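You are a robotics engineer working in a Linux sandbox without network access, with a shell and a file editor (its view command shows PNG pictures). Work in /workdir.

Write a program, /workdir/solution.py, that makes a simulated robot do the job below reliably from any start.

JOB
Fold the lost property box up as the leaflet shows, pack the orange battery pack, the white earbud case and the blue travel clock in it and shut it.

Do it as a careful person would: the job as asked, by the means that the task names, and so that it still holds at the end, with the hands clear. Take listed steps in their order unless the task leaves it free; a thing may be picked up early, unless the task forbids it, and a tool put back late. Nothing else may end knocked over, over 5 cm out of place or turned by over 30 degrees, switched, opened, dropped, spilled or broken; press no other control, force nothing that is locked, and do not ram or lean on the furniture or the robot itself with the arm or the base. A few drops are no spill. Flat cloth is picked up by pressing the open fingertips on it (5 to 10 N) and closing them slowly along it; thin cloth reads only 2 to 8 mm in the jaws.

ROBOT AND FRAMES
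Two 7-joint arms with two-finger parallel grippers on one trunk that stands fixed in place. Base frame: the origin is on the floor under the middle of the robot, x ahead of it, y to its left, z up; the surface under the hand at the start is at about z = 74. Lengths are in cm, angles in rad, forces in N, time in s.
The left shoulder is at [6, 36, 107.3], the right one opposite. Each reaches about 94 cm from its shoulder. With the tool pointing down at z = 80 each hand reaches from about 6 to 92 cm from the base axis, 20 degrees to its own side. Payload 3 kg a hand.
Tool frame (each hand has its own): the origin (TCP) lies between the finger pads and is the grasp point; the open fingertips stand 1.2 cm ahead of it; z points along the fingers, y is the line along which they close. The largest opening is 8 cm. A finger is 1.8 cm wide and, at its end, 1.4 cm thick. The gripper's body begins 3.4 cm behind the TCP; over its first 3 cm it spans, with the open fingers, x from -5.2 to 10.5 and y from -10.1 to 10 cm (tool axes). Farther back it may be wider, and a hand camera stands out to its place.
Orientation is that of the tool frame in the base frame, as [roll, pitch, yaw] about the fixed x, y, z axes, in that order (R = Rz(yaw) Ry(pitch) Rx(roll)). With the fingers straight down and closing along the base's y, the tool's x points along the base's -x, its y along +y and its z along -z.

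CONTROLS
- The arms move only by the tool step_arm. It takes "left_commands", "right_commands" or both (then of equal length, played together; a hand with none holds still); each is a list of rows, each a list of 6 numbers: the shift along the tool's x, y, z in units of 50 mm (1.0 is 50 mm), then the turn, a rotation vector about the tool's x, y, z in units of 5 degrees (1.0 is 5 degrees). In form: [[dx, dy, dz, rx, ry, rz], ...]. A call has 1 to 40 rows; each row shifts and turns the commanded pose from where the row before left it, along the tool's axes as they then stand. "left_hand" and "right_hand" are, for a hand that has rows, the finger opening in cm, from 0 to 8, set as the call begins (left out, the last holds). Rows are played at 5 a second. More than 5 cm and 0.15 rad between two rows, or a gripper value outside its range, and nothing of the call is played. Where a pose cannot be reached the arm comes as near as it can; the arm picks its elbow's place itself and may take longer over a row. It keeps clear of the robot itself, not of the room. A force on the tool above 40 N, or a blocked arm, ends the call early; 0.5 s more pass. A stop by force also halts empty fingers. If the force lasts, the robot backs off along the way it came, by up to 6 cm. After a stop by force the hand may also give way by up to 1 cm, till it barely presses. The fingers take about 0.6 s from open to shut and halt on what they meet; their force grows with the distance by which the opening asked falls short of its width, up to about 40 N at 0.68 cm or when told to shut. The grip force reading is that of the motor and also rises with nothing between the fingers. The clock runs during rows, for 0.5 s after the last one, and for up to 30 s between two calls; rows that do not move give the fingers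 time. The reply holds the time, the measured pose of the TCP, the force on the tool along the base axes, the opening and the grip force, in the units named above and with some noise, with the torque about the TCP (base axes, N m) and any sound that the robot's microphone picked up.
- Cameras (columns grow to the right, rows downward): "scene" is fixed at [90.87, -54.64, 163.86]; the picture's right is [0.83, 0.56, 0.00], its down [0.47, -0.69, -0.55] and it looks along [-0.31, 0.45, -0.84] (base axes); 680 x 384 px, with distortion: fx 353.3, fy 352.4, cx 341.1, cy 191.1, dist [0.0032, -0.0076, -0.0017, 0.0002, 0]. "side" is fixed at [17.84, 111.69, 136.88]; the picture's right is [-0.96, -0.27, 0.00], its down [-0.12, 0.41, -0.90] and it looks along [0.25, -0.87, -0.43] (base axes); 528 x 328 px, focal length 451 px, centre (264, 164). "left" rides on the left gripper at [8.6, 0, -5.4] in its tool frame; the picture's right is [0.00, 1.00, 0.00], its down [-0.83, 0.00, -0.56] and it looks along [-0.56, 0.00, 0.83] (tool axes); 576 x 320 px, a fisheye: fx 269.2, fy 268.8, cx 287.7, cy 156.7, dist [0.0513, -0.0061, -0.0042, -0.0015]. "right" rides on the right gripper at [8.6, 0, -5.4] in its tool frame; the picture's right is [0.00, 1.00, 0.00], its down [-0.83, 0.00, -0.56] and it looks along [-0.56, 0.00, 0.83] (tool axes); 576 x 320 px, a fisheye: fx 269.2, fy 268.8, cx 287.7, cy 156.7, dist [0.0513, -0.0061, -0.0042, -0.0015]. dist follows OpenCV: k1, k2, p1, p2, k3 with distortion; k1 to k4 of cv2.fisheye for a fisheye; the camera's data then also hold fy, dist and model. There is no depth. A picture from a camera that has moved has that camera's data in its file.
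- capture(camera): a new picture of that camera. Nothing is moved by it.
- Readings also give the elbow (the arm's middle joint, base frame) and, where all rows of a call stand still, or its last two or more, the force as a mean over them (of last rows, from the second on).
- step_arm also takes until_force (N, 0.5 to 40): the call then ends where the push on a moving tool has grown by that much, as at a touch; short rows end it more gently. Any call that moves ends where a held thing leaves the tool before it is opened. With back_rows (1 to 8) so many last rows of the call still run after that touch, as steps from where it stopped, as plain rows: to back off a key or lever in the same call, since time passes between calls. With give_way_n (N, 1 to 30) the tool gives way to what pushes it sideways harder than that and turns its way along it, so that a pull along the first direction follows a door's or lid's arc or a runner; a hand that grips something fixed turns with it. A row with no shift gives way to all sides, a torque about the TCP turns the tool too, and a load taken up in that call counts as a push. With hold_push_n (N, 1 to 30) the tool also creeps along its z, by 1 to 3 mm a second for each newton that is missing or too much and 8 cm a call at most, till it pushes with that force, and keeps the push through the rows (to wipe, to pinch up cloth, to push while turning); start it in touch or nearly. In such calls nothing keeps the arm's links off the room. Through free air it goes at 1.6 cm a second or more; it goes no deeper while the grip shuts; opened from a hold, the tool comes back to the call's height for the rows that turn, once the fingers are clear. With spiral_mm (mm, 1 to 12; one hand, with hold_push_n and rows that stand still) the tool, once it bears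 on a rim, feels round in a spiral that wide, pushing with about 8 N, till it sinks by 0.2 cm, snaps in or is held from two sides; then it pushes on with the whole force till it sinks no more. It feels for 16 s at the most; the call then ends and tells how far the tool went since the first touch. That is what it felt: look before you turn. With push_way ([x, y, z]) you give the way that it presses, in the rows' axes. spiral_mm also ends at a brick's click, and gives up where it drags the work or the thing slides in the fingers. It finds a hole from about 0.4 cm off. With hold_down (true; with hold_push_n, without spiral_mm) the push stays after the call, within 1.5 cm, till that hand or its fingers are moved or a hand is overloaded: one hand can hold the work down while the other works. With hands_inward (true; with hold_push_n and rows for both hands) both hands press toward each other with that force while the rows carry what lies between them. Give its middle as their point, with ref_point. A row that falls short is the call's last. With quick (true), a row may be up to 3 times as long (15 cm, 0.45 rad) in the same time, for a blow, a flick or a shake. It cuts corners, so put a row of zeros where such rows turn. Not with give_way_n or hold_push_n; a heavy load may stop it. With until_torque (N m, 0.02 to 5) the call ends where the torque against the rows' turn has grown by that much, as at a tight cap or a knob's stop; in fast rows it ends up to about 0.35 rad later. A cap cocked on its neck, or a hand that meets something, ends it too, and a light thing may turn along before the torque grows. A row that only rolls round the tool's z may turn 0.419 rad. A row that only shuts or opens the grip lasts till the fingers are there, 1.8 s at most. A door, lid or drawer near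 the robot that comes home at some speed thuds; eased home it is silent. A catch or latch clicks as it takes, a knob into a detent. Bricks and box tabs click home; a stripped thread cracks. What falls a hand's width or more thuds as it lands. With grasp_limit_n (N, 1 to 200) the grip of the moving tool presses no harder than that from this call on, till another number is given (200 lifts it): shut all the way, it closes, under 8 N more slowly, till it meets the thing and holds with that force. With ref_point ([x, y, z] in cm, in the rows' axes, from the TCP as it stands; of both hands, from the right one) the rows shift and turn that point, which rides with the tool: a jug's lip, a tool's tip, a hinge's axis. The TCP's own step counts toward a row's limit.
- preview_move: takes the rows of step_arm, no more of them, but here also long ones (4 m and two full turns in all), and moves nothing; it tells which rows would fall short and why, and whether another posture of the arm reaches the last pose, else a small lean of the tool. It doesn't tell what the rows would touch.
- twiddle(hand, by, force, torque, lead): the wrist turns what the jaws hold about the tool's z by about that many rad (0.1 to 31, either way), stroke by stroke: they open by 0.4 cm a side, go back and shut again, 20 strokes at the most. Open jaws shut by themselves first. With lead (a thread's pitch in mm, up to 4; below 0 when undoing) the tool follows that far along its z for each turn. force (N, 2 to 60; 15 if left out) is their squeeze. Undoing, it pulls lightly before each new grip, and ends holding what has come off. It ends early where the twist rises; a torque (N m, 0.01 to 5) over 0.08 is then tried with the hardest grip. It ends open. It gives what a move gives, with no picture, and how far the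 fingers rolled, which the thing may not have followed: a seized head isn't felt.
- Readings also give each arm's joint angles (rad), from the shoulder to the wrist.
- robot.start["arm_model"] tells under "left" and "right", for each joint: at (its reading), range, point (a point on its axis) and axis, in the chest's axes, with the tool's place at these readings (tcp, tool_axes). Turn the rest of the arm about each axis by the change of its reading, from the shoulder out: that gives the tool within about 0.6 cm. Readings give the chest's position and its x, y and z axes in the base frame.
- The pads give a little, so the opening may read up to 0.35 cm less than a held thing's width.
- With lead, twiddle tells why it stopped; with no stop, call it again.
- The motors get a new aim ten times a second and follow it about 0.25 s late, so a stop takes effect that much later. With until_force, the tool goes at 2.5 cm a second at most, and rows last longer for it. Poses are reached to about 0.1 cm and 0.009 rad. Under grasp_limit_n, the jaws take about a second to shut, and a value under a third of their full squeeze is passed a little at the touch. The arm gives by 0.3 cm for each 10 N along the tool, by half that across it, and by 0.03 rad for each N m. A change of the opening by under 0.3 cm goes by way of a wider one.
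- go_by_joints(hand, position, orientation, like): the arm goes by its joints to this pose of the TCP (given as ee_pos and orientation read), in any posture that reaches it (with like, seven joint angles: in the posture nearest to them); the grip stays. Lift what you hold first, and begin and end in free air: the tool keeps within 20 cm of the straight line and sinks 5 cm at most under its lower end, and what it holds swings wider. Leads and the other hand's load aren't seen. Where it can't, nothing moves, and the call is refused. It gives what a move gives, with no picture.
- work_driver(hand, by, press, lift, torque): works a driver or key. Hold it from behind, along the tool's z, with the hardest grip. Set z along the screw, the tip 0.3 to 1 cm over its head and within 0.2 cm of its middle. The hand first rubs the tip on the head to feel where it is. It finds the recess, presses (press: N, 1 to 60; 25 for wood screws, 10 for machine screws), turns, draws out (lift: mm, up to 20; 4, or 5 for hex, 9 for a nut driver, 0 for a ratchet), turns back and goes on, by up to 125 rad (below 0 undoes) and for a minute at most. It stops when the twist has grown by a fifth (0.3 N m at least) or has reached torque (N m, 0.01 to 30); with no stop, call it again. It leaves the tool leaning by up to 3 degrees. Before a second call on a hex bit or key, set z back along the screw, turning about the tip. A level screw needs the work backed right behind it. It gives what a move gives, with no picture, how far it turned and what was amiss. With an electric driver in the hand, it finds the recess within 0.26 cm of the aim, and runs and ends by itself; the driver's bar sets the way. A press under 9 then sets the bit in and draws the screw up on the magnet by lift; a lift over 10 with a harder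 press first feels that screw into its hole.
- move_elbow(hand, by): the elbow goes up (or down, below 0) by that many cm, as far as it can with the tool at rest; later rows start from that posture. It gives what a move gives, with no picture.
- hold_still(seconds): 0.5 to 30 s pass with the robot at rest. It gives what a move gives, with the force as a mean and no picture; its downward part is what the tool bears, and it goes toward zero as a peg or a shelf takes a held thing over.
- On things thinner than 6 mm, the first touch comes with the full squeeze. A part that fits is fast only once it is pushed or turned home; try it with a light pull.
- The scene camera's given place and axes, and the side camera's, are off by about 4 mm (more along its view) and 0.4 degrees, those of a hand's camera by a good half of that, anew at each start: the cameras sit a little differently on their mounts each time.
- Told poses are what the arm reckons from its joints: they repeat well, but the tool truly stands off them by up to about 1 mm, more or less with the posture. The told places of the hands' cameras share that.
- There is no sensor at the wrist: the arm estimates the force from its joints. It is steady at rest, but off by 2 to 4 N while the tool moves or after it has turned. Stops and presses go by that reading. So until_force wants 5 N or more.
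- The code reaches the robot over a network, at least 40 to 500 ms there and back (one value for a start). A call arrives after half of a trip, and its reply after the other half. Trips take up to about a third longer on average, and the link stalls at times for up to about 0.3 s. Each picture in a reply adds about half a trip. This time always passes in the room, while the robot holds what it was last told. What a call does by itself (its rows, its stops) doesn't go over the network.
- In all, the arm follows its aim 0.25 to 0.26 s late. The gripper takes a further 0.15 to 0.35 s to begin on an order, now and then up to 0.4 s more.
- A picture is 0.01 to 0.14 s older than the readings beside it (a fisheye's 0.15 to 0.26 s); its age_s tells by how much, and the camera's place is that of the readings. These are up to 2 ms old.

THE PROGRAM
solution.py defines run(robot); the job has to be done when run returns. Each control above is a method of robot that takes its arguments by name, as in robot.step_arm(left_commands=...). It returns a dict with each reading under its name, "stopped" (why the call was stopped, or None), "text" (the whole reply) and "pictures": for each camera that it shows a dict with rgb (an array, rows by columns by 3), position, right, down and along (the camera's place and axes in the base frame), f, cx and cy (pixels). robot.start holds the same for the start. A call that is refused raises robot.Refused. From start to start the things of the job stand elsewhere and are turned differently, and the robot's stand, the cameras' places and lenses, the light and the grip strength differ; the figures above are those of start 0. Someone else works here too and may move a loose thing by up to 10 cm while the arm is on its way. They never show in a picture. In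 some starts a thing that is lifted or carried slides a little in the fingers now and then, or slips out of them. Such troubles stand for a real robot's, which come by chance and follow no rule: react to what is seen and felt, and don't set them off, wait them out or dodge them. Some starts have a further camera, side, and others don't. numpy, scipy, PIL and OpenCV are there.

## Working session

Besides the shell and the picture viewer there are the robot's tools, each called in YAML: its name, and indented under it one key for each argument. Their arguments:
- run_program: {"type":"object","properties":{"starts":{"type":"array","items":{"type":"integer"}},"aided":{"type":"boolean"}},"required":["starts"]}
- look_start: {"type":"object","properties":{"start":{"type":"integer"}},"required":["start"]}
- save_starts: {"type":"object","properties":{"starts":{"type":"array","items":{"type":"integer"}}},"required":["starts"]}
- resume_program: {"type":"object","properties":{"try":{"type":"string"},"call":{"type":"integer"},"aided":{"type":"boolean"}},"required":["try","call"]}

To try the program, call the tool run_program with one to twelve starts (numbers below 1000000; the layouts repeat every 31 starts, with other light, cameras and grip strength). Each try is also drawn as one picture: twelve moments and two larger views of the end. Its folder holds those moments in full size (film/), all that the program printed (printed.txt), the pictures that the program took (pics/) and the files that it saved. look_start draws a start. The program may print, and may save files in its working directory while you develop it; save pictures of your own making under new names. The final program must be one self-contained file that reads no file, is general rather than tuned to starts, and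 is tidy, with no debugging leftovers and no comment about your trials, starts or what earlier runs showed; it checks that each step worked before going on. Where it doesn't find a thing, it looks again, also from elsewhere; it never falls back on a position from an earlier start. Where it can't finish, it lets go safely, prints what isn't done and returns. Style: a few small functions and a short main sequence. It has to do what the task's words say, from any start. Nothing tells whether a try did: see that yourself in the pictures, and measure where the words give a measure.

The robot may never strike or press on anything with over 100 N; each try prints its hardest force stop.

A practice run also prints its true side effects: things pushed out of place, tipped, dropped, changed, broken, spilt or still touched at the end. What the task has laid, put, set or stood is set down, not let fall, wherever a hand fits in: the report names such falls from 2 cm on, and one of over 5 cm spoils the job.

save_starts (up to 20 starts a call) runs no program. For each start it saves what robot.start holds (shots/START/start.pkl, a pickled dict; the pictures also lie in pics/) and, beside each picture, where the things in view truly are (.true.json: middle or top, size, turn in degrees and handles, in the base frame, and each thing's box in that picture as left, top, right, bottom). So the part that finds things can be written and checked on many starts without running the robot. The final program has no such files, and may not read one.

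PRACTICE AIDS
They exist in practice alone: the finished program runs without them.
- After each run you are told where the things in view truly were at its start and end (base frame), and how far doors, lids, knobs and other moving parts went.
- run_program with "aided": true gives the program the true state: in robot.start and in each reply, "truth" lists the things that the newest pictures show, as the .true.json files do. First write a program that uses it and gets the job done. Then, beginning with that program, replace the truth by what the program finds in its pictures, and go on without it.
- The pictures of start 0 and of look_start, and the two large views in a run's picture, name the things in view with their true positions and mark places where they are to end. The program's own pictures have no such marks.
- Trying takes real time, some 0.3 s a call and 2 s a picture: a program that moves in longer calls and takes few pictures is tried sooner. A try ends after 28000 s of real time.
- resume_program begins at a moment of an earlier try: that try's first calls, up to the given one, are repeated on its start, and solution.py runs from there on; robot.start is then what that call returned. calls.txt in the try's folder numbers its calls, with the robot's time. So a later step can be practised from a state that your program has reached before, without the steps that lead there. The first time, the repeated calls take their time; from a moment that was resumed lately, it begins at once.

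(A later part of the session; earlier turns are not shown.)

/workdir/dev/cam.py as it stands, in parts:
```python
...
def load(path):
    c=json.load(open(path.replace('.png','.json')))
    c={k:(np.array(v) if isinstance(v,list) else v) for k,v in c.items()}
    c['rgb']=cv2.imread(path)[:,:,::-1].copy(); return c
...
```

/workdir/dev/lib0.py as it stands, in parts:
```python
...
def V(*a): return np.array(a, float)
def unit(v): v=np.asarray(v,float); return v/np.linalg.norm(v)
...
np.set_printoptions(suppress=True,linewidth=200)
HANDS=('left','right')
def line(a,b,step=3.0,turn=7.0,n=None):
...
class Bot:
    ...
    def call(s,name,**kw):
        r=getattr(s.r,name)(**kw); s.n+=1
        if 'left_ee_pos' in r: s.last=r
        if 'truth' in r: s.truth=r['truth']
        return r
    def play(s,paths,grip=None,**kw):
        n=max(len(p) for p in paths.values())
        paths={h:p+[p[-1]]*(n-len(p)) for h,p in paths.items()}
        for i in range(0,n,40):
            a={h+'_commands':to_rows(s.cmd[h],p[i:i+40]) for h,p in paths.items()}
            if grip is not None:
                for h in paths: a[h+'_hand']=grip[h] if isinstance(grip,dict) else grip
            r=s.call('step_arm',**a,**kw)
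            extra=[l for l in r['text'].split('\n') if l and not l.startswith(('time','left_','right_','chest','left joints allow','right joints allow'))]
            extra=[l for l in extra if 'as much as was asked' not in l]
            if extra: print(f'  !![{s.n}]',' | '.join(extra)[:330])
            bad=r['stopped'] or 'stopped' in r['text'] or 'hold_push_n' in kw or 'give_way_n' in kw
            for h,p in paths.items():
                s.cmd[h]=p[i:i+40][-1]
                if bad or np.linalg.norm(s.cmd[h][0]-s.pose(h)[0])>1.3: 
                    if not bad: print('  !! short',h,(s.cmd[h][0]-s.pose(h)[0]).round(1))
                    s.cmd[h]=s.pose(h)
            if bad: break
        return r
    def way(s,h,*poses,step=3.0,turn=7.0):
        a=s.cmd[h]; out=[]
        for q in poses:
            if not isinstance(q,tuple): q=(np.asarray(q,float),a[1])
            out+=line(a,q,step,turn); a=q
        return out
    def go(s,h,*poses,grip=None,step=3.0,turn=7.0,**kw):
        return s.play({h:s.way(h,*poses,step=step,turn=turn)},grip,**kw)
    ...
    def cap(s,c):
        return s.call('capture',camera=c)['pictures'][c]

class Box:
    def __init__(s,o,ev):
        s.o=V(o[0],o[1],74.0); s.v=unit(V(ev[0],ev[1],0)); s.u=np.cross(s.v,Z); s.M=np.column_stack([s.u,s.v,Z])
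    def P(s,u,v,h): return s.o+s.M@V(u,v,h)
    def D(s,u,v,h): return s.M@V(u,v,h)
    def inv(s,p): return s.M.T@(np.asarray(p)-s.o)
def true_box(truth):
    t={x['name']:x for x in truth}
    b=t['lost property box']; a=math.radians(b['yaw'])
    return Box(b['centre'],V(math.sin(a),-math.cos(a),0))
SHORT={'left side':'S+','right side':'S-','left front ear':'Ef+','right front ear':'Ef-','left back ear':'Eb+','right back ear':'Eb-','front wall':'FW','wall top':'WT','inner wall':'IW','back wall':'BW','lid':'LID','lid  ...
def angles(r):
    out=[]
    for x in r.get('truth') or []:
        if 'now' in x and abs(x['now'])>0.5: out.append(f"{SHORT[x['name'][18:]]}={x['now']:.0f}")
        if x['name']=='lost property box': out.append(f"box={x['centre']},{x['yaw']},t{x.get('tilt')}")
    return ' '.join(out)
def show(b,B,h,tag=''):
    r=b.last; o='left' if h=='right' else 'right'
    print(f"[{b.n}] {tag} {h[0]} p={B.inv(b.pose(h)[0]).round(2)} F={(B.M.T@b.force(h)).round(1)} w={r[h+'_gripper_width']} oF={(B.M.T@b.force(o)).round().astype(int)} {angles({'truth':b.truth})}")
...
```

run_program:
  starts: [0]
  aided: true

```text
start 0: the program crashed; ended at 74 s after 35 calls; force stops 2, the hardest at 49 N; side effects: parcel is still touched; parcel back is still touched; picture: runs/010_start0/film.png
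truly, at the start (base frame, cm): lost property box middle [49.7, 7.9, 74.1], turned -168.0 degrees; orange battery pack middle [46.3, -35.9, 75.0], turned 118.0 degrees; lost property box inside top [49.7, 7.7, 74.2], turned -168.0 degrees; white earbud case middle [62.0, -49.9, 75.1], turned -145.0 degrees; blue travel clock middle [64.1, 34.8, 74.9], turned 67.0 degrees; lost property box front wall middle [47.4, 18.7, 74.1], turned to -0.0 degrees (shut 90.0, open 0.0); lost property box wall top middle [46.8, 21.5, 74.1], turned to -0.0 degrees (shut 90.0, open 0.0); lost property box inner wall middle [46.2, 24.2, 74.1], turned to -0.0 degrees (shut 90.0, open 0.0); lost property box left front ear middle [59.3, 21.3, 74.1], turned to -0.0 degrees (shut 90.0, open 0.0); lost property box right front ear middle [35.5, 16.2, 74.1], turned to -0.0 degrees (shut 90.0, open 0.0); lost property box left side middle [61.6, 10.4, 74.1], turned to 0.0 degrees (shut 90.0, open 0.0); lost property box right side middle [37.8, 5.3, 74.1], turned to 0.0 degrees (shut 90.0, open 0.0); lost property box lid flap middle [56.4, -23.5, 74.1], turned to 0.0 degrees (shut 90.0, open 0.0); lost property box back wall middle [52.0, -3.0, 74.1], turned to -0.0 degrees (shut 90.0, open 0.0); lost property box left back ear middle [63.9, -0.3, 74.1], turned to 0.0 degrees (shut 90.0, open 0.0); lost property box right back ear middle [40.1, -5.5, 74.1], turned to 0.0 degrees (shut 90.0, open 0.0)
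truly, at the end (base frame, cm): lost property box middle [45.6, 4.3, 74.1], turned -174.0 degrees; orange battery pack middle [46.3, -35.9, 75.0], turned 118.0 degrees; lost property box inside top [45.6, 4.2, 74.2], turned -174.0 degrees; white earbud case middle [62.0, -49.9, 75.1], turned -145.0 degrees; blue travel clock middle [64.1, 34.8, 74.9], turned 67.0 degrees; lost property box back wall middle [46.7, -6.7, 74.1], turned to 0.1 degrees (shut 90.0, open 0.0); lost property box left side middle [57.7, 5.6, 74.1], turned to 0.1 degrees (shut 90.0, open 0.0); lost property box left back ear middle [58.8, -5.4, 74.1], turned to 0.1 degrees (shut 90.0, open 0.0); lost property box right front ear middle [32.3, 14.2, 74.1], turned to 0.1 degrees (shut 90.0, open 0.0); lost property box right side middle [33.4, 3.1, 74.1], turned to 0.1 degrees (shut 90.0, open 0.0); lost property box front wall middle [44.5, 15.4, 74.1], turned to -0.0 degrees (shut 90.0, open 0.0); lost property box right back ear middle [34.6, -7.8, 74.1], turned to 0.1 degrees (shut 90.0, open 0.0); lost property box lid middle [47.8, -17.3, 74.1], turned to -0.0 degrees (shut 90.0, open 0.0); lost property box wall top middle [44.2, 18.2, 74.1], turned to 0.3 degrees (shut 90.0, open 0.0); lost property box left front ear middle [56.6, 16.7, 74.1], turned to 0.0 degrees (shut 90.0, open 0.0); lost property box left lid wing middle [59.1, -16.5, 74.1], turned to 0.1 degrees (shut 90.0, open 0.0)
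truly, parts that move: lost property box front wall turns from 90 (shut) to 0 (open) degrees: -0 at the start, -0 to -0 on the way, -0 at the end; lost property box wall top turns from 90 (shut) to 0 (open) degrees: -0 at the start, -0 to 0.3 on the way, 0.3 at the end; lost property box inner wall turns from 90 (shut) to 0 (open) degrees: -0 at the start, -0 to -0 on the way, -0 at the end; lost property box left front ear turns from 90 (shut) to 0 (open) degrees: -0 at the start, -0 to -0 on the way, 0 at the end; lost property box right front ear turns from 90 (shut) to 0 (open) degrees: -0 at the start, -0 to 0.1 on the way, 0.1 at the end; lost property box left side turns from 90 (shut) to 0 (open) degrees: 0 at the start, 0 to 0.1 on the way, 0.1 at the end; lost property box right side turns from 90 (shut) to 0 (open) degrees: 0 at the start, 0 to 0.1 on the way, 0.1 at the end; lost property box lid flap turns from 90 (shut) to 0 (open) degrees: 0 at the start, 0 to 0.2 on the way, 0.2 at the end
t0
  !![20] stops so far: 2, the hardest at 49 N
[20] 108 l p=[9.51 7.5  4.96] F=[-0.4  0.5  1.3] w=0.0 oF=[1 1 0] box=[45.6, 4.3, 74.1],-174.0,t0
  !![21] stops so far: 2, the hardest at 49 N
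[21]    free l p=[12.06  7.6   4.95] F=[-1.  -0.1  0.5] w=0.0 oF=[1 3 2] box=[45.6, 4.3, 74.1],-174.0,t0
  !![22] stops so far: 2, the hardest at 49 N
[22] 111 l p=[9.37 7.55 4.78] F=[-0.4  0.8  1.3] w=0.0 oF=[1 1 3] box=[45.6, 4.3, 74.1],-174.0,t0
  !![23] stops so far: 2, the hardest at 49 N
[23]    free l p=[12.11  7.59  4.97] F=[ 0.3 -0.3  0.7] w=0.0 oF=[1 0 0] box=[45.6, 4.3, 74.1],-174.0,t0
[24]    later l p=[12.09  7.57  4.97] F=[ 1.1 -0.8  0.5] w=0.0 oF=[-1  0  0] box=[45.6, 4.3, 74.1],-174.0,t0
  !![25] stops so far: 2, the hardest at 49 N
  !![26] stops so far: 2, the hardest at 49 N
  !! short right [-0.2 -0.1  1.5]
  !![27] stops so far: 2, the hardest at 49 N
  !![28] stops so far: 2, the hardest at 49 N
  !![29] stops so far: 2, the hardest at 49 N
  !![30] stops so far: 2, the hardest at 49 N
  !![31] stops so far: 2, the hardest at 49 N
  !![32] stops so far: 2, the hardest at 49 N
  !![33] left hand out of reach, approached as far as the arm can: row 2 (row 2: the arm would meet the other arm; short by 2.5 cm and 0.052 rad) | stops so far: 2, the hardest at 49 N
  !! short left [ -0.3 -10.  -11.5]
  !![34] stops so far: 2, the hardest at 49 N
  !! short left [-0.2 -5.9 -7.8]
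Traceback (most recent call last):
  File "solution.py", line 148, in run
    side(b,B,-1)
    ~~~~^^^^^^^^
  File "solution.py", line 129, in side
    b.go('left',P(15.8,h0-0.15,v),P(14.4,h0-0.15,v),step=0.25); show(b,B,'left','pressed')
    ~~~~^^^^^^^^^^^^^^^^^^^^^^^^^^^^^^^^^^^^^^^^^^^^^^^^^^^^^^
  File "solution.py", line 63, in go
    return s.play({h:s.way(h,*poses,step=step,turn=turn)},grip,**kw)
           ~~~~~~^^^^^^^^^^^^^^^^^^^^^^^^^^^^^^^^^^^^^^^^^^^^^^^^^^^
  File "solution.py", line 44, in play
    r=s.call('step_arm',**a,**kw)
  File "solution.py", line 33, in call
    r=getattr(s.r,name)(**kw); s.n+=1
Refused: row 1 steps farther than a row can; nothing moved
```

```bash
cd /workdir; head -22 runs/010_start0/printed.txt | cut -c1-300
```

```text
[2] touch l p=[-0.   11.01  1.42] F=[0.6 0.4 1.3] w=0.0 oF=[ 1 -1  0] box=[49.7, 7.8, 74.1],-168.0,t0
[3] touch r p=[ -0.01 -22.05   1.43] F=[-0.6  0.4 -0.2] w=0.0 oF=[0 1 1] box=[49.7, 7.9, 74.1],-168.0,t0
[4] dragged l p=[ 0.02 11.12  1.42] F=[1.8 4.5 9.4] w=0.0 oF=[2 1 8] box=[46.2, 4.4, 74.1],-175.0,t0
  !![6] stops so far: 1, the hardest at 49 N | stopped in row 7 (left hand): the force on the tool passed its limit at 49 N (the readings are from after the stop) (hand on the other arm); the commanded pose is now the measured one
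  !![7] stops so far: 2, the hardest at 49 N | stopped in row 2 (right hand): the force on the tool passed its limit at 40 N (the readings are from after the stop); the commanded pose is now the measured one
  !![8] stops so far: 2, the hardest at 49 N
  !![9] stops so far: 2, the hardest at 49 N
  !![10] stops so far: 2, the hardest at 49 N
  !![11] stops so far: 2, the hardest at 49 N
[11] pressed l p=[15.4   0.04  1.28] F=[3.7 1.3 3.5] w=0.0 oF=[0 1 0] box=[45.8, 4.4, 74.1],-174.0,t0
  !![12] stops so far: 2, the hardest at 49 N
[12] lifted l p=[14.2   0.01  4.68] F=[ 1.7 -1.1  0.2] w=0.0 oF=[-3  2  0] box=[45.6, 4.3, 74.1],-174.0,t0
  !![13] stops so far: 2, the hardest at 49 N
[13] free l p=[16.59  7.51  2.16] F=[-1.  -1.3  1.7] w=0.0 oF=[1 1 0] box=[45.6, 4.3, 74.1],-174.0,t0
  !![14] stops so far: 2, the hardest at 49 N
[14] 85 l p=[11.07  7.48  4.94] F=[-0.5  1.3  1.1] w=0.0 oF=[-1  3  1] box=[45.6, 4.3, 74.1],-174.0,t0
  !![15] stops so far: 2, the hardest at 49 N
[15] 95 l p=[10.47  7.53  5.11] F=[0.2 0.2 0.6] w=0.0 oF=[0 2 0] box=[45.6, 4.3, 74.1],-174.0,t0
  !![16] stops so far: 2, the hardest at 49 N
[16] 100 l p=[10.09  7.54  5.1 ] F=[-0.  -0.1  1.3] w=0.0 oF=[1 2 2] box=[45.6, 4.3, 74.1],-174.0,t0
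  !![17] stops so far: 2, the hardest at 49 N
[17]    free l p=[12.08  7.51  5.  ] F=[-0.9  1.1  1.2] w=0.0 oF=[ 1  1 -1] box=[45.6, 4.3, 74.1],-174.0,t0
```

```bash
cd /workdir
cat > dev/dry.py <<'EOF'
"""Fake robot: replays rows through IK and reports reach, joint margins and arm-arm clearance."""
import numpy as np, pickle, math
from scipy.spatial.transform import Rotation as Rot
S0=pickle.load(open('/workdir/shots/0/start.pkl','rb'))
CH=np.array([0,0,107.29])
class Arm:
    def __init__(s,h):
        m=S0['arm_model'][h]; s.at=np.array(m['at']); s.lim=np.array(m['range']); s.pt=np.array(m['point'])+CH
        s.ax=np.array(m['axis']); s.ax/=np.linalg.norm(s.ax,axis=1)[:,None]
        s.tcp=np.array(m['tcp'])+CH; s.R0=Rot.from_matrix(np.array(m['tool_axes']).T).as_matrix(); s.q=s.at.copy()
        s.pref=np.array([0,0.2,0,2.0,0,0.9,0])
    def fk(s,q):
        R=np.eye(3); t=np.zeros(3); P=[];A=[]
        Rs=Rot.from_rotvec(s.ax*(q-s.at)[:,None]).as_matrix()
        for i in range(7):
            P.append(R@s.pt[i]+t); A.append(R@s.ax[i])
            t=t+R@(s.pt[i]-Rs[i]@s.pt[i]); R=R@Rs[i]
        return R@s.tcp+t,R@s.R0,np.array(P),np.array(A)
    def ik(s,p,R,iters=25):
        q=s.q.copy()
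        for it in range(iters):
            x,Q,P,A=s.fk(q)
            e=np.r_[(p-x)/30,Rot.from_matrix(R@Q.T).as_rotvec()]
            if it>2 and np.linalg.norm(e)<5e-4: break
            J=np.vstack([np.cross(A,x-P).T/30,A.T])
            Ji=J.T@np.linalg.inv(J@J.T+1e-3*np.eye(6))
            lo=np.maximum(0,0.4-(q-s.lim[:,0])); hi=np.maximum(0,0.4-(s.lim[:,1]-q))
            g=(0.03*np.array([0,0,-q[2],0,-q[4],0,0])+0.5*(lo-hi)) if it<3 else np.zeros(7)
            q=np.clip(q+np.clip(Ji@e+(np.eye(7)-Ji@J)@g,-.3,.3),s.lim[:,0],s.lim[:,1])
        s.q=q; x,Q,P,A=s.fk(q); s.P=P
        return np.linalg.norm(p-x), np.linalg.norm(Rot.from_matrix(R@Q.T).as_rotvec())
def boxes(w):
    return [((-3.2,-10.2,-12.6),(3.2,10.2,-4.6)),((-2.4,-10.2,-4.6),(2.4,10.2,-3.4)),((-5.6,-2.2,-9.5),(-2,2.2,-4.2)),((6.6,-1.5,-7.4),(10.6,1.5,-3.4)),((3,-.7,-11),(8,.7,-6.5)),
            ((-1,w/2,-3.4),(1,w/2+2,1.2)),((-1,-w/2-2,-3.4),(1,-w/2,1.2)),((-3.6,-9,-16),(3.6,9,-12))]
_c={}
def pts(w):
    w=round(w,1)
    if w not in _c:
        out=[]
        for lo,hi in boxes(w):
            g=[np.linspace(a,b,max(2,int((b-a)/1.3)+1)) for a,b in zip(lo,hi)]
            G=np.stack(np.meshgrid(*g),-1).reshape(-1,3); out.append(G[(np.isclose(G,lo)|np.isclose(G,hi)).any(1)])
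        _c[w]=np.vstack(out)
    return _c[w]
def caps(a,p,R):
    z=R[:,2]
    return [(p-z*15,p-z*24,5.0),(p-z*20.7,a.P[4],5.8),(a.P[4],a.P[3],6.3),(a.P[3],a.P[0],7)]
def sdf(a,p,R,w,X):
    L=(X-p)@R; d=np.full(len(X),99.)
    for lo,hi in boxes(w):
        e=np.maximum(np.array(lo)-L,L-np.array(hi)); d=np.minimum(d,np.linalg.norm(np.maximum(e,0),axis=1)+np.minimum(e.max(1),0))
    for A,B,r in caps(a,p,R):
        t=np.clip((X-A)@(B-A)/((B-A)@(B-A)),0,1); d=np.minimum(d,np.linalg.norm(X-A-t[:,None]*(B-A),axis=1)-r)
    return d
class Refused(Exception): pass
class Fake:
    Refused=Refused
    def __init__(s,edge=45,start=None,near=1.5,verbose=True):
        st=start or S0
        s.arm={h:Arm(h) for h in ('left','right')}; s.edge=edge; s.n=0; s.near=near; s.tag=''
        s.p={h:(np.array(st[h+'_ee_pos']),Rot.from_euler('xyz',st[h+'_orientation']).as_matrix()) for h in s.arm}
        s.w={h:8.0 for h in s.arm}
        for h in s.arm: s.arm[h].ik(*s.p[h])
        s.start=s.reply()
    def reply(s,stopped=None):
        r={'stopped':stopped,'text':'','pictures':{},'truth':[]}
        for h,(p,R) in s.p.items():
            r.update({h+'_ee_pos':list(p),h+'_orientation':list(Rot.from_matrix(R).as_euler('xyz')),h+'_wrist_force':[0,0,0],h+'_wrist_torque':[0,0,0],h+'_gripper_width':s.w[h],h+'_grasp_force':0,h+'_joint angles':list(s.arm[h].q)})
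        return r
    def clearance(s):
        d=99
        for h,o in (('left','right'),('right','left')):
            p,R=s.p[h]
            d=min(d,sdf(s.arm[o],*s.p[o],s.w[o],pts(s.w[h])@R.T+p).min())
            for A,B,r in caps(s.arm[h],p,R):
                d=min(d,sdf(s.arm[o],*s.p[o],s.w[o],A+np.linspace(0,1,12)[:,None]*(B-A)).min()-r)
        return d
    def hold_still(s,**k): s.n+=1; return s.reply()
    def capture(s,camera): s.n+=1; return {'pictures':{camera:None},'stopped':None,'text':''}
    def step_arm(s,**k):
        import traceback
        s.n+=1; rows={h:k[h+'_commands'] for h in s.arm if h+'_commands' in k}
        for h in rows:
            if h+'_hand' in k: s.w[h]=k[h+'_hand']
        n=len(next(iter(rows.values()))); assert n<=40
        worst={'clear':99,'reach':0,'lim':9,'low':99}; info={}; stopped=None
        for i in range(n):
            for h in rows:
                r=np.array(rows[h][i]); p,R=s.p[h]
                if np.linalg.norm(r[:3])>1.0001 or np.linalg.norm(r[3:])*math.radians(5)>0.15: raise Refused(f'row {i} too long {r.round(2)}')
                p,R=p+R@r[:3]*5,R@Rot.from_rotvec(r[3:]*math.radians(5)).as_matrix()
                X=pts(s.w[h])@R.T+p; on=X[:,0]>s.edge
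                low=X[on,2].min()-74 if on.any() else 99
                if 'hold_push_n' in k and low<2: p=p-np.array([0,0,low-0.2])
                if 'until_force' in k and low<0: p=p-np.array([0,0,low]); stopped='touch'; low=0
                s.p[h]=(p,R); e,a=s.arm[h].ik(p,R); q=s.arm[h].q
                m=np.minimum(q-s.arm[h].lim[:,0],s.arm[h].lim[:,1]-q); m[3]=min(m[3],q[3]-0.5)
                if e+10*a>worst['reach']: worst['reach']=e+10*a; info['reach']=(h,i)
                if m.min()<worst['lim']: worst['lim']=m.min(); info['lim']=(h,i,f'q{m.argmin()+1}={q[m.argmin()]:.2f}')
                if low<worst['low']: worst['low']=low; info['low']=(h,i)
            c=s.clearance()
            if c<worst['clear']: worst['clear']=c; info['clear']=i
            if stopped: break
        msg=[f'{k}={worst[k]:.2f}{info[k] if isinstance(info[k],tuple) else (info[k],)}/{n}' for k,bad in (('clear',worst['clear']<s.near),('reach',worst['reach']>0.15),('lim',worst['lim']<0.12),('low',worst['low']<-0.6)) if bad]
        if msg:
            where=[f'{f.name}:{f.lineno}' for f in traceback.extract_stack()[:-1] if f.name not in ('call','play','go','<module>','_play','move')][-2:]
            print(f'DRY[{s.n}]',*where,*msg)
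        return s.reply(stopped)
EOF
python3 - <<'EOF'
s=open('dev/lib0.py').read()
a=s.index('class Box'); e=s.index('def true_box')
s=s[:a]+'''class Box:
    def __init__(s,o,ev):
        s.o=V(o[0],o[1],74.0); s.v=unit(V(ev[0],ev[1],0)); s.u=np.cross(s.v,Z)*np.sign(s.v[1]); s.M=np.column_stack([s.u,s.v,Z])
        s.F,s.K=HANDS if s.v[1]>0 else HANDS[::-1]
    def P(s,u,v,h): return s.o+s.M@V(u,v,h)
    def D(s,u,v,h): return s.M@V(u,v,h)
    def inv(s,p): return s.M.T@(np.asarray(p)-s.o)
    def R(s,cam=180,lu=0,lv=0):
        z=-unit(s.D(tan(lu),tan(lv),1)); x=s.D(cos(cam),sin(cam),0); x=unit(x-z*(x@z))
        return np.column_stack([x,np.cross(z,x),z])
    def T(s,u,v,h,R,loc=(0,0,1.2)): return (s.P(u,v,h)-R@V(*loc),R)
def sin(a): return math.sin(math.radians(a))
def cos(a): return math.cos(math.radians(a))
def tan(a): return math.tan(math.radians(a))
'''+s[e:]
s=s.replace("if 'as much as was asked' not in l]","if 'as much as was asked' not in l and 'stops so far' not in l]")
s=s.replace("    r=b.last; o=","    if DRY: return\n    r=b.last; o=").replace("HANDS=('left','right')","HANDS=('left','right'); DRY=False")
s=s.replace("if 'now' in x and abs(x['now'])>0.5","if 'now' in x and abs(x['now'])>1.5")
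s=s.replace("""out.append(f"box={x['centre']},{x['yaw']},t{x.get('tilt')}")""","""out.append(f"box={x['centre'][0]},{x['centre'][1]},{x['yaw']:.0f}"+(f",z{x['centre'][2]},t{x.get('tilt')}" if x.get('tilt') else ''))""")
s=s.replace("return ' '.join(out)","return ' '.join(sorted(out))")
open('dev/lib0.py','w').write(s)
EOF
cat > dev/steps.py <<'EOF'
def tbox(b):
    if DRY: return b.B
    for c in (None,'scene','side'):
        if c: b.cap(c)
        t={x['name'][18:]:x for x in b.truth if x['name'].startswith('lost')}
        if '' in t: break
    c=V(*t['']['centre']); a=math.radians(t['']['yaw']); ev=V(math.sin(a),-math.cos(a),0)
    for n in ('lid','back wall'):
        if n in t: ev=c-V(*t[n]['pivot']) if n=='lid' else ev
    return Box(c,ev)
def still(b,h,n): return [b.cmd[h]]*n
def touch(b,h,depth=1.5,force=6):
    return b.go(h,b.cmd[h][0]-Z*depth,step=0.25,until_force=force)
def hold(b,B,h,u,v,R,w,force=18):
    b.go(h,B.T(u,v,8,R),grip=w)
    b.go(h,B.T(u,v,0.8,R))
    b.play({h:still(b,h,4)},hold_push_n=force,hold_down=True)
def raised(b,h,height=9):
    p,R=b.cmd[h]; return (V(p[0],p[1],max(p[2],74+height)),R)
def rest(b,B,hands=None):
    hands=hands or HANDS
    b.play({h:b.way(h,raised(b,h),B.T(0,27 if h==B.F else -27,14,B.R())) for h in hands})
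def drag(b,B,T):
    spots={B.F:(0,11),B.K:(0,-22)}
    b.play({h:b.way(h,B.T(*s,10,B.R()),B.T(*s,0.8,B.R())) for h,s in spots.items()},grip=0)
    a0=math.atan2(B.v[1],B.v[0]); a1=math.atan2(T.v[1],T.v[0])
    n=int(max(np.linalg.norm(B.P(*s,0)-T.P(*s,0)) for s in spots.values())/0.8)+2
    paths={h:[] for h in spots}
    for k in [0,0]+list(np.linspace(0,1,n)):
        a=a0+(a1-a0)*k; C=Box(B.o+(T.o-B.o)*k,(math.cos(a),math.sin(a)))
        for h,s in spots.items(): paths[h].append(C.T(*s,-0.3,C.R()))
    b.play(paths); show(b,T,'left','dragged')
    b.play({h:b.way(h,b.cmd[h][0]+Z*3) for h in spots})
    b.B=T
def side(b,B,s):
    F,K=B.F,B.K
    if s>0: hold(b,B,K,-4,-3,B.R(lu=-12),7)
    else: hold(b,B,K,2,-5,B.R(),4)
    R=B.R(lu=s*3); loc=(s*0.9,0,1.2); v=1
    P=lambda u,h,v,R=R: B.T(s*u,v,h,R,loc)
    b.go(F,P(15.8,10,24),P(15.8,8,v),P(15.8,0.8,v),grip=0)
    if s>0:
        touch(b,F); h0=B.inv(b.cmd[F][0]+R@loc)[2]
    else: h0=-0.8
    b.go(F,P(15.8,h0-0.15,v),P(14.4,h0-0.15,v),step=0.25); show(b,B,F,'pressed')
    b.play({F:[P(9.6+4.8*cos(t),h0+5.2*sin(t),v) for t in np.arange(5,41,5)]}); show(b,B,F,'lifted')
    b.go(F,P(15.6,3,v),P(15.6,1.0,7.5)); show(b,B,F,'free')
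    v=7.5
    R2=B.R(lu=s*10)
    path=[P(9.6+5.2*cos(t),max(1.0,5.2*sin(t)-1.3),v,R2) for t in np.arange(25,86,7.5)]
    b.go(F,*path); show(b,B,F,'85')
    for a in (100,105,108):
        b.go(F,P(9.6+4.0*cos(a)+0.1,0.1+4.0*sin(a),v,R2),step=0.5); show(b,B,F,a)
        b.go(F,P(11,4.0,v,R2),step=0.7); show(b,B,F,'   free')
    b.call('hold_still',seconds=10); show(b,B,F,'   later')
    b.go(F,P(12,9,v),P(12,10,26))
    b.go(K,raised(b,K))
def ear(b,B,h,su,sv,to=106):
    def xy(a,n,t):
        return su*(9.6-a*sin(t)+n*cos(t)), sv*(8.23+a*cos(t)+n*sin(t))
    R=B.R(cam=math.degrees(math.atan2(sv*sin(120),su*cos(120))))
    path=[B.T(*xy(4,3.3,0),9,R),B.T(*xy(4,3.3,0),1.5,R)]
    b.go(h,*path,grip=0)
    path=[B.T(*xy(4+1.5*max(0,(t-60)/30),2.1-0.9*max(0,(t-60)/30),t),1.5,R) for t in range(0,91,10)]
    b.go(h,*path); show(b,B,h,'ear 90')
    for t in (100,104,108):
        b.go(h,B.T(*xy(5.7,1.05,t),1.5,R),step=0.5); show(b,B,h,f'ear {t}')
        b.go(h,B.T(*xy(5.7,1.05,80),1.5,R),step=1); show(b,B,h,'   free')
    b.go(h,raised(b,h))
EOF
cat > dev/e1.py <<'EOF'
def run(robot,B=None,edge=36):
    b=Bot(robot); b.B=B; B=tbox(b)
    T=Box((edge+9,4*np.sign(B.v[1])),Y*np.sign(B.v[1]))
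    for i in range(3):
        drag(b,B,T); B=tbox(b)
    rest(b,B)
    side(b,B,1); B=tbox(b)
    side(b,B,-1); B=tbox(b)
    hold(b,B,B.K,0,-18,B.R(240),7)
    for s in (1,-1): ear(b,B,B.F,s,1)
    b.go(B.K,raised(b,B.K))
    hold(b,B,B.F,0,16.5,B.R(90),7)
    for s in (1,-1): ear(b,B,B.K,s,-1)
    rest(b,B)
    b.cap('scene'); b.cap('side'); show(b,B,B.F,'end')
EOF
cat > dev/d.sh <<'EOF'
#!/bin/bash
cd /workdir; cat dev/lib0.py dev/steps.py dev/e1.py > solution.py
python3 - "$@" <<'PY'
import sys; sys.path.insert(0,'dev'); sys.path.insert(0,'.')
import dry, solution as S
S.DRY=True
for edge in (35,53):
    print('edge',edge); S.run(dry.Fake(edge),S.Box((edge+9,4),S.Y),edge)
PY
EOF
chmod +x dev/d.sh; time dev/d.sh
```

```text
edge 35
DRY[32] run:175 side:139 reach=29.13('left', 9)/21 lim=0.00('left', 7, 'q4=3.04')/21
DRY[36] run:175 side:149 clear=1.11(9,)/10
DRY[37] run:175 side:151 clear=0.80(2,)/3
DRY[38] run:175 side:152 clear=0.89(0,)/3
DRY[39] run:175 side:151 clear=0.80(3,)/5
DRY[40] run:175 side:152 clear=0.80(0,)/4
DRY[41] run:175 side:151 clear=0.80(4,)/6
DRY[42] run:175 side:152 clear=0.80(0,)/4
DRY[44] run:175 side:154 reach=6.72('left', 8)/9 lim=0.00('left', 5, 'q4=3.04')/9
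DRY[49] run:177 ear:161 reach=0.80('left', 0)/13 lim=0.00('left', 0, 'q4=3.04')/13
DRY[58] run:177 ear:161 lim=0.06('left', 8, 'q4=2.97')/12
edge 53
DRY[14] run:174 side:139 lim=-0.03('left', 16, 'q4=0.47')/17
DRY[15] side:141 touch:111 clear=1.09(2,)/6 reach=0.17('left', 2)/6 lim=-0.03('left', 0, 'q4=0.47')/6
DRY[16] run:174 side:143 clear=1.06(0,)/7 reach=0.19('left', 0)/7 lim=-0.02('left', 0, 'q4=0.48')/7
DRY[32] run:175 side:139 clear=-0.27(17,)/21
DRY[34] run:175 side:144 clear=0.02(7,)/8
DRY[36] run:175 side:149 clear=1.11(9,)/10
DRY[37] run:175 side:151 clear=0.80(2,)/3
DRY[38] run:175 side:152 clear=0.89(0,)/3
DRY[39] run:175 side:151 clear=0.80(3,)/5
DRY[40] run:175 side:152 clear=0.80(0,)/4
DRY[41] run:175 side:151 clear=0.80(4,)/6
DRY[42] run:175 side:152 clear=0.80(0,)/4
real	0m6.320s
user	0m6.251s
sys	0m0.099s
```

```bash
cd /workdir; python3 - <<'EOF'
s=open('dev/steps.py').read()
s=s.replace("hold(b,B,K,2,-5,B.R(),4)","hold(b,B,K,2,-6,B.R(lu=4),3)")
s=s.replace("R=B.R(lu=s*3); loc=(s*0.9,0,1.2); v=1","R=B.R(lu=1 if s>0 else -5); loc=(s*0.9,0,1.2); v=3 if s>0 else 4")
s=s.replace("P(15.8,10,24),P(15.8,8,v)","P(15.8,11,14),P(15.8,8,v)").replace("P(12,10,26)","P(12 if s>0 else 0,10,22)")
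s=s.replace("b.go(F,P(12,9,v),","b.go(F,P(12,9,v),P(12,9,15),")
open('dev/steps.py','w').write(s)
s=open('dev/e1.py').read()
s=s.replace("4*np.sign","0.45*(edge-35)*np.sign")
open('dev/e1.py','w').write(s)
EOF
dev/d.sh
```

```text
edge 35
DRY[32] run:175 side:139 reach=1.50('left', 10)/18 lim=0.00('left', 10, 'q4=3.04')/18
DRY[44] run:175 side:154 lim=0.07('left', 4, 'q4=2.97')/10
edge 53
```

```bash
cd /workdir; sed -i 's/P(15.8,11,14),P(15.8,8,v)/P(15.8 if s>0 else 0,11,20),P(15.8,9,9),P(15.8,8,v)/; s/P(12,9,15),P(12 if/P(12,9,12),P(12 if/' dev/steps.py; dev/d.sh
```

```text
edge 35
DRY[32] run:175 side:139 lim=0.11('left', 11, 'q4=2.93')/17
edge 53
```

run_program:
  starts: [0]
  aided: true

```text
start 0: the program ran to its end; ended at 175 s after 91 calls; force stops 5, the hardest at 40 N; side effects: none; picture: runs/011_start0/film.png
truly, at the start (base frame, cm): lost property box middle [49.7, 7.9, 74.1], turned -168.0 degrees; orange battery pack middle [46.3, -35.9, 75.0], turned 118.0 degrees; lost property box inside top [49.7, 7.7, 74.2], turned -168.0 degrees; white earbud case middle [62.0, -49.9, 75.1], turned -145.0 degrees; blue travel clock middle [64.1, 34.8, 74.9], turned 67.0 degrees; lost property box front wall middle [47.4, 18.7, 74.1], turned to -0.0 degrees (shut 90.0, open 0.0); lost property box wall top middle [46.8, 21.5, 74.1], turned to -0.0 degrees (shut 90.0, open 0.0); lost property box inner wall middle [46.2, 24.2, 74.1], turned to -0.0 degrees (shut 90.0, open 0.0); lost property box left front ear middle [59.3, 21.3, 74.1], turned to -0.0 degrees (shut 90.0, open 0.0); lost property box right front ear middle [35.5, 16.2, 74.1], turned to -0.0 degrees (shut 90.0, open 0.0); lost property box left side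 middle [61.6, 10.4, 74.1], turned to 0.0 degrees (shut 90.0, open 0.0); lost property box right side middle [37.8, 5.3, 74.1], turned to 0.0 degrees (shut 90.0, open 0.0); lost property box lid flap middle [56.4, -23.5, 74.1], turned to 0.0 degrees (shut 90.0, open 0.0); lost property box back wall middle [52.0, -3.0, 74.1], turned to -0.0 degrees (shut 90.0, open 0.0); lost property box left back ear middle [63.9, -0.3, 74.1], turned to 0.0 degrees (shut 90.0, open 0.0); lost property box right back ear middle [40.1, -5.5, 74.1], turned to 0.0 degrees (shut 90.0, open 0.0)
truly, at the end (base frame, cm): lost property box middle [50.3, 7.9, 74.1], turned -168.0 degrees; orange battery pack middle [46.3, -35.9, 75.0], turned 118.0 degrees; lost property box inside top [50.3, 7.8, 74.2], turned -168.0 degrees; white earbud case middle [62.0, -49.9, 75.1], turned -145.0 degrees; blue travel clock middle [64.1, 34.8, 74.9], turned 67.0 degrees; lost property box lid middle [54.8, -13.4, 74.1], turned to 0.0 degrees (shut 90.0, open 0.0); lost property box lid flap middle [57.0, -23.4, 74.1], turned to 0.2 degrees (shut 90.0, open 0.0); lost property box inner wall middle [46.8, 24.3, 74.1], turned to 0.4 degrees (shut 90.0, open 0.0); lost property box right lid wing middle [43.8, -16.1, 74.1], turned to 0.4 degrees (shut 90.0, open 0.0); lost property box left lid wing middle [66.0, -11.4, 74.1], turned to 0.5 degrees (shut 90.0, open 0.0); lost property box wall top middle [47.4, 21.5, 74.1], turned to -0.3 degrees (shut 90.0, open 0.0); lost property box back wall middle [52.6, -2.9, 74.1], turned to 0.0 degrees (shut 90.0, open 0.0); lost property box front wall middle [48.0, 18.8, 74.1], turned to -0.2 degrees (shut 90.0, open 0.0); lost property box right back ear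 middle [40.9, -5.3, 75.2], turned to -1.2 degrees (shut 90.0, open 0.0); lost property box left back ear middle [64.2, -0.3, 75.2], turned to -1.0 degrees (shut 90.0, open 0.0); lost property box left front ear middle [59.6, 21.3, 75.2], turned to -0.5 degrees (shut 90.0, open 0.0)
truly, parts that move: lost property box front wall turns from 90 (shut) to 0 (open) degrees: -0 at the start, -0.3 to 0.4 on the way, -0.2 at the end; lost property box wall top turns from 90 (shut) to 0 (open) degrees: -0 at the start, -0.3 to 1.3 on the way, -0.3 at the end; lost property box inner wall turns from 90 (shut) to 0 (open) degrees: -0 at the start, -0 to 0.4 on the way, 0.4 at the end; lost property box left front ear turns from 90 (shut) to 0 (open) degrees: -0 at the start, -1.4 to 0.3 on the way, -0.5 at the end; lost property box right front ear turns from 90 (shut) to 0 (open) degrees: -0 at the start, -1.4 to 0.3 on the way, -0.5 at the end; lost property box left side turns from 90 (shut) to 0 (open) degrees: 0 at the start, 0 to 107.8 on the way, 26.5 at the end; lost property box right side turns from 90 (shut) to 0 (open) degrees: 0 at the start, 0 to 98.2 on the way, 26.8 at the end; lost property box lid flap turns from 90 (shut) to 0 (open) degrees: 0 at the start, 0 to 0.3 on the way, 0.2 at the end
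2 -4 18] S+=36 box=50.0,7.9,-167
[54]    free l p=[ 4.14 10.25  2.81] F=[ 2.5  0.6 -0.1] w=0.0 oF=[-2 -5 17] S+=36 box=50.0,7.9,-167
[55] ear 108 l p=[3.82 7.46 2.78] F=[1.9 2.7 0.7] w=0.0 oF=[-3 -3 19] S+=36 box=50.0,7.9,-167
[56]    free l p=[ 4.15 10.24  2.76] F=[2.9 1.3 0.4] w=0.0 oF=[-4 -4 19] S+=36 box=50.0,7.9,-167
[59] ear 90 l p=[-4.1   9.44  2.79] F=[2.6 0.2 1.8] w=0.0 oF=[-3 -3 18] S-=35 box=50.3,7.9,-168
[60] ear 100 l p=[-3.82  8.29  2.72] F=[3.  1.6 2.3] w=0.0 oF=[-3 -3 19] S-=35 box=50.3,7.9,-168
[61]    free l p=[-4.13 10.22  2.71] F=[ 3.8 -0.2  2.4] w=0.0 oF=[-3 -3 19] S-=35 box=50.3,7.9,-168
[62] ear 104 l p=[-3.78  7.86  2.71] F=[4.6 0.2 2.4] w=0.0 oF=[-2 -2 20] S-=35 box=50.3,7.9,-168
[63]    free l p=[-4.15 10.26  2.7 ] F=[ 2.9 -0.7  1.7] w=0.0 oF=[-4 -3 18] S-=35 box=50.3,7.9,-168
[64] ear 108 l p=[-3.84  7.39  2.77] F=[3.7 1.3 0.3] w=0.0 oF=[-4 -4 16] S-=35 box=50.3,7.9,-168
[65]    free l p=[-4.21 10.24  2.73] F=[3.7 0.7 1.2] w=0.0 oF=[-5 -5 18] S-=35 box=50.3,7.9,-168
[72] ear 90 r p=[ 4.07 -9.47  2.11] F=[1.1 0.2 1.4] w=0.0 oF=[ 0  2 18] S+=26 box=50.3,7.9,-168
[73] ear 100 r p=[ 3.81 -8.29  2.07] F=[ 1.  -1.1  1.3] w=0.0 oF=[-1  3 19] S+=26 box=50.3,7.9,-168
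[74]    free r p=[  4.11 -10.27   2.03] F=[-0.1  1.1  3.2] w=0.0 oF=[-1  3 19] S+=26 box=50.3,7.9,-168
[75] ear 104 r p=[ 3.75 -7.88  2.06] F=[0.2 1.1 3.6] w=0.0 oF=[ 0  3 19] S+=26 box=50.3,7.9,-168
[76]    free r p=[  4.16 -10.27   2.1 ] F=[ 0.6 -2.   1.9] w=0.0 oF=[-1  3 19] S+=26 box=50.3,7.9,-168
[77] ear 108 r p=[ 3.83 -7.44  2.05] F=[ 0.4 -0.9  3.6] w=0.0 oF=[ 0  2 18] S+=26 box=50.3,7.9,-168
[78]    free r p=[  4.17 -10.22   2.03] F=[ 1.8 -0.6  3.5] w=0.0 oF=[ 0  3 19] S+=26 box=50.3,7.9,-168
[81] ear 90 r p=[-4.13 -9.48  2.06] F=[ 1.4 -0.4  3.7] w=0.0 oF=[ 0  1 19] S-=27 box=50.3,7.9,-168
[82] ear 100 r p=[-3.82 -8.31  2.06] F=[-1.9  0.6  4.8] w=0.0 oF=[ 0  2 18] S-=27 box=50.3,7.9,-168
[83]    free r p=[ -4.21 -10.22   2.09] F=[0.5 2.8 2.3] w=0.0 oF=[ 0  2 18] S-=27 box=50.3,7.9,-168
[84] ear 104 r p=[-3.8  -7.88  2.1 ] F=[ 0.5 -0.2  3.6] w=0.0 oF=[ 0  2 19] S-=27 box=50.3,7.9,-168
[85]    free r p=[ -4.16 -10.23   2.12] F=[-0.5 -1.   4.1] w=0.0 oF=[ 0  2 18] S-=27 box=50.3,7.9,-168
[86] ear 108 r p=[-3.88 -7.42  2.11] F=[ 0.5 -0.2  3.2] w=0.0 oF=[ 0  2 18] S-=27 box=50.3,7.9,-168
[87]    free r p=[ -4.26 -10.19   2.07] F=[1.3 1.6 5.1] w=0.0 oF=[ 0  2 18] S-=27 box=50.3,7.9,-168
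[91] end l p=[-0.1  26.9  14.72] F=[0.6 0.5 0.1] w=6.96 oF=[ 1 -1  0] box=50.3,7.9,-168
```

```bash
cd /workdir; head -42 runs/011_start0/printed.txt | cut -c1-200
```

```text
  !![2] stopped in row 2 (left hand): the force on the tool passed its limit at 40 N (the readings are from after the stop); the commanded pose is now the measured one
[2] dragged l p=[ 2.3  18.25  1.41] F=[ 0.3  2.7 -2.1] w=0.0 oF=[ 1 -2  0] box=49.7,7.8,-168
  !![5] stopped in row 2 (right hand): the force on the tool passed its limit at 40 N (the readings are from after the stop); the commanded pose is now the measured one
[5] dragged l p=[ 2.37 18.04  1.41] F=[ 0.  -0.6  0.1] w=0.0 oF=[-1  1  0] box=49.7,7.8,-168
  !![8] stopped in row 2 (left hand): the force on the tool passed its limit at 40 N (the readings are from after the stop); the commanded pose is now the measured one
[8] dragged l p=[ 2.35 18.11  1.43] F=[-1.6  0.8 -0.6] w=0.0 oF=[0 1 0] box=49.7,7.8,-168
[16] pressed l p=[15.85  3.13  1.25] F=[10.2  1.1  2.1] w=0.0 oF=[-3  0 17] box=49.9,8.0,-168
[17] lifted l p=[14.48  3.17  4.73] F=[5.9 0.4 2.2] w=0.0 oF=[-4 -3 18] S+=42 box=49.8,8.0,-167
[18] free l p=[16.6   7.52  2.19] F=[-1.   1.5  0. ] w=0.0 oF=[-2 -3 18] S+=16 box=49.8,8.0,-167
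[19] 85 l p=[11.28  7.62  4.96] F=[2.9 1.  2.8] w=0.0 oF=[-5 -4 19] S+=84 box=49.8,8.0,-167
[20] 100 l p=[10.25  7.54  5.1 ] F=[2.7 1.5 1.5] w=0.0 oF=[-4 -3 19] S+=99 box=49.8,8.0,-167
[21]    free l p=[12.16  7.59  4.97] F=[0.2 0.1 0.8] w=0.0 oF=[-5 -3 19] S+=73 box=49.8,8.0,-167
[22] 105 l p=[9.9  7.55 4.94] F=[ 2.3  0.9 -0.2] w=0.0 oF=[-3 -1 19] S+=104 box=49.8,8.0,-167
[23]    free l p=[12.17  7.58  4.97] F=[-0.6  1.   0.8] w=0.0 oF=[-1  0 19] S+=73 box=49.8,8.0,-167
[24] 108 l p=[9.67 7.59 4.89] F=[2.1 0.3 0.4] w=0.0 oF=[-2 -2 18] S+=108 box=49.8,8.0,-167
[25]    free l p=[12.2   7.57  5.01] F=[1.  0.3 1.6] w=0.0 oF=[-1 -2 19] S+=73 box=49.8,8.0,-167
[26]    later l p=[12.19  7.55  5.01] F=[ 1.2 -0.4  1.1] w=0.0 oF=[-2 -1 18] S+=73 box=49.8,8.0,-167
  !![30] stopped in row 3 (right hand): the force on the tool passed its limit at 40 N (the readings are from after the stop); the commanded pose is now the measured one
[33] pressed l p=[-15.55   4.16   0.17] F=[-6.8  0.3  1.5] w=0.0 oF=[-1 -3 17] S+=55 box=49.9,8.1,-167
[34] lifted l p=[-14.39   4.24   3.61] F=[-7.2  2.9  1.4] w=0.0 oF=[ 2 -4 18] S+=55 S-=37 box=50.1,8.1,-168
[35] free l p=[-16.52   7.64   2.13] F=[-1.1  0.4 -0.7] w=0.0 oF=[ 2 -4 19] S+=55 S-=13 box=50.1,8.1,-168
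[36] 85 l p=[-11.04   7.59   4.98] F=[-4.2  0.8  1.7] w=0.0 oF=[ 5 -3 16] S+=55 S-=76 box=50.4,8.1,-169
[37] 100 l p=[-9.96  7.59  4.99] F=[-4.3  0.  -0.6] w=0.0 oF=[ 5 -4 17] S+=55 S-=90 box=50.4,8.2,-169
[38]    free l p=[-11.97   7.63   4.96] F=[-1.9  0.8 -0.5] w=0.0 oF=[ 6 -3 18] S+=55 S-=66 box=50.4,8.2,-169
[39] 105 l p=[-9.7   7.58  4.92] F=[-4.3  0.2  0.9] w=0.0 oF=[ 5 -3 18] S+=55 S-=94 box=50.4,8.2,-169
[40]    free l p=[-11.93   7.6    5.03] F=[-1.   2.3 -1.2] w=0.0 oF=[ 4 -3 17] S+=55 S-=66 box=50.4,8.2,-169
[41] 108 l p=[-9.44  7.62  4.84] F=[-4.4  0.1 -0.8] w=0.0 oF=[ 3 -3 19] S+=55 S-=98 box=50.4,8.2,-169
[42]    free l p=[-11.95   7.63   4.9 ] F=[-1.5  1.1  0.2] w=0.0 oF=[ 4 -3 18] S+=55 S-=66 box=50.4,8.2,-169
[43]    later l p=[-11.97   7.62   4.91] F=[-1.9  1.   0.5] w=0.0 oF=[ 5 -3 19] S+=55 S-=66 box=50.4,8.2,-169
  !![44] left hand out of reach, approached as far as the arm can: row 2 (row 2: the arm would meet the other arm; short by 1.1 cm and 0.017 rad)
  !! short left [ 8.3 16.6  2.2]
  !![47] stopped in row 3 (right hand): the force on the tool passed its limit at 40 N (the readings are from after the stop); the commanded pose is now the measured one
[50] ear 90 l p=[4.11 9.44 2.8 ] F=[2.  1.2 0.3] w=0.0 oF=[ 0 -4 16] S+=36 box=50.0,7.9,-167
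[51] ear 100 l p=[3.77 8.3  2.79] F=[1.9 0.9 0.6] w=0.0 oF=[-2 -4 19] S+=36 box=50.0,7.9,-167
[52]    free l p=[ 4.11 10.27  2.86] F=[ 2.1  1.1 -0.1] w=0.0 oF=[-4 -5 20] S+=36 box=50.0,7.9,-167
[53] ear 104 l p=[3.75 7.91 2.8 ] F=[2.7 1.4 0.6] w=0.0 oF=[-2 -4 18] S+=36 box=50.0,7.9,-167
[54]    free l p=[ 4.14 10.25  2.81] F=[ 2.5  0.6 -0.1] w=0.0 oF=[-2 -5 17] S+=36 box=50.0,7.9,-167
[55] ear 108 l p=[3.82 7.46 2.78] F=[1.9 2.7 0.7] w=0.0 oF=[-3 -3 19] S+=36 box=50.0,7.9,-167
[56]    free l p=[ 4.15 10.24  2.76] F=[2.9 1.3 0.4] w=0.0 oF=[-4 -4 19] S+=36 box=50.0,7.9,-167
[59] ear 90 l p=[-4.1   9.44  2.79] F=[2.6 0.2 1.8] w=0.0 oF=[-3 -3 18] S-=35 box=50.3,7.9,-168
[60] ear 100 l p=[-3.82  8.29  2.72] F=[3.  1.6 2.3] w=0.0 oF=[-3 -3 19] S-=35 box=50.3,7.9,-168
[61]    free l p=[-4.13 10.22  2.71] F=[ 3.8 -0.2  2.4] w=0.0 oF=[-3 -3 19] S-=35 box=50.3,7.9,-168
```

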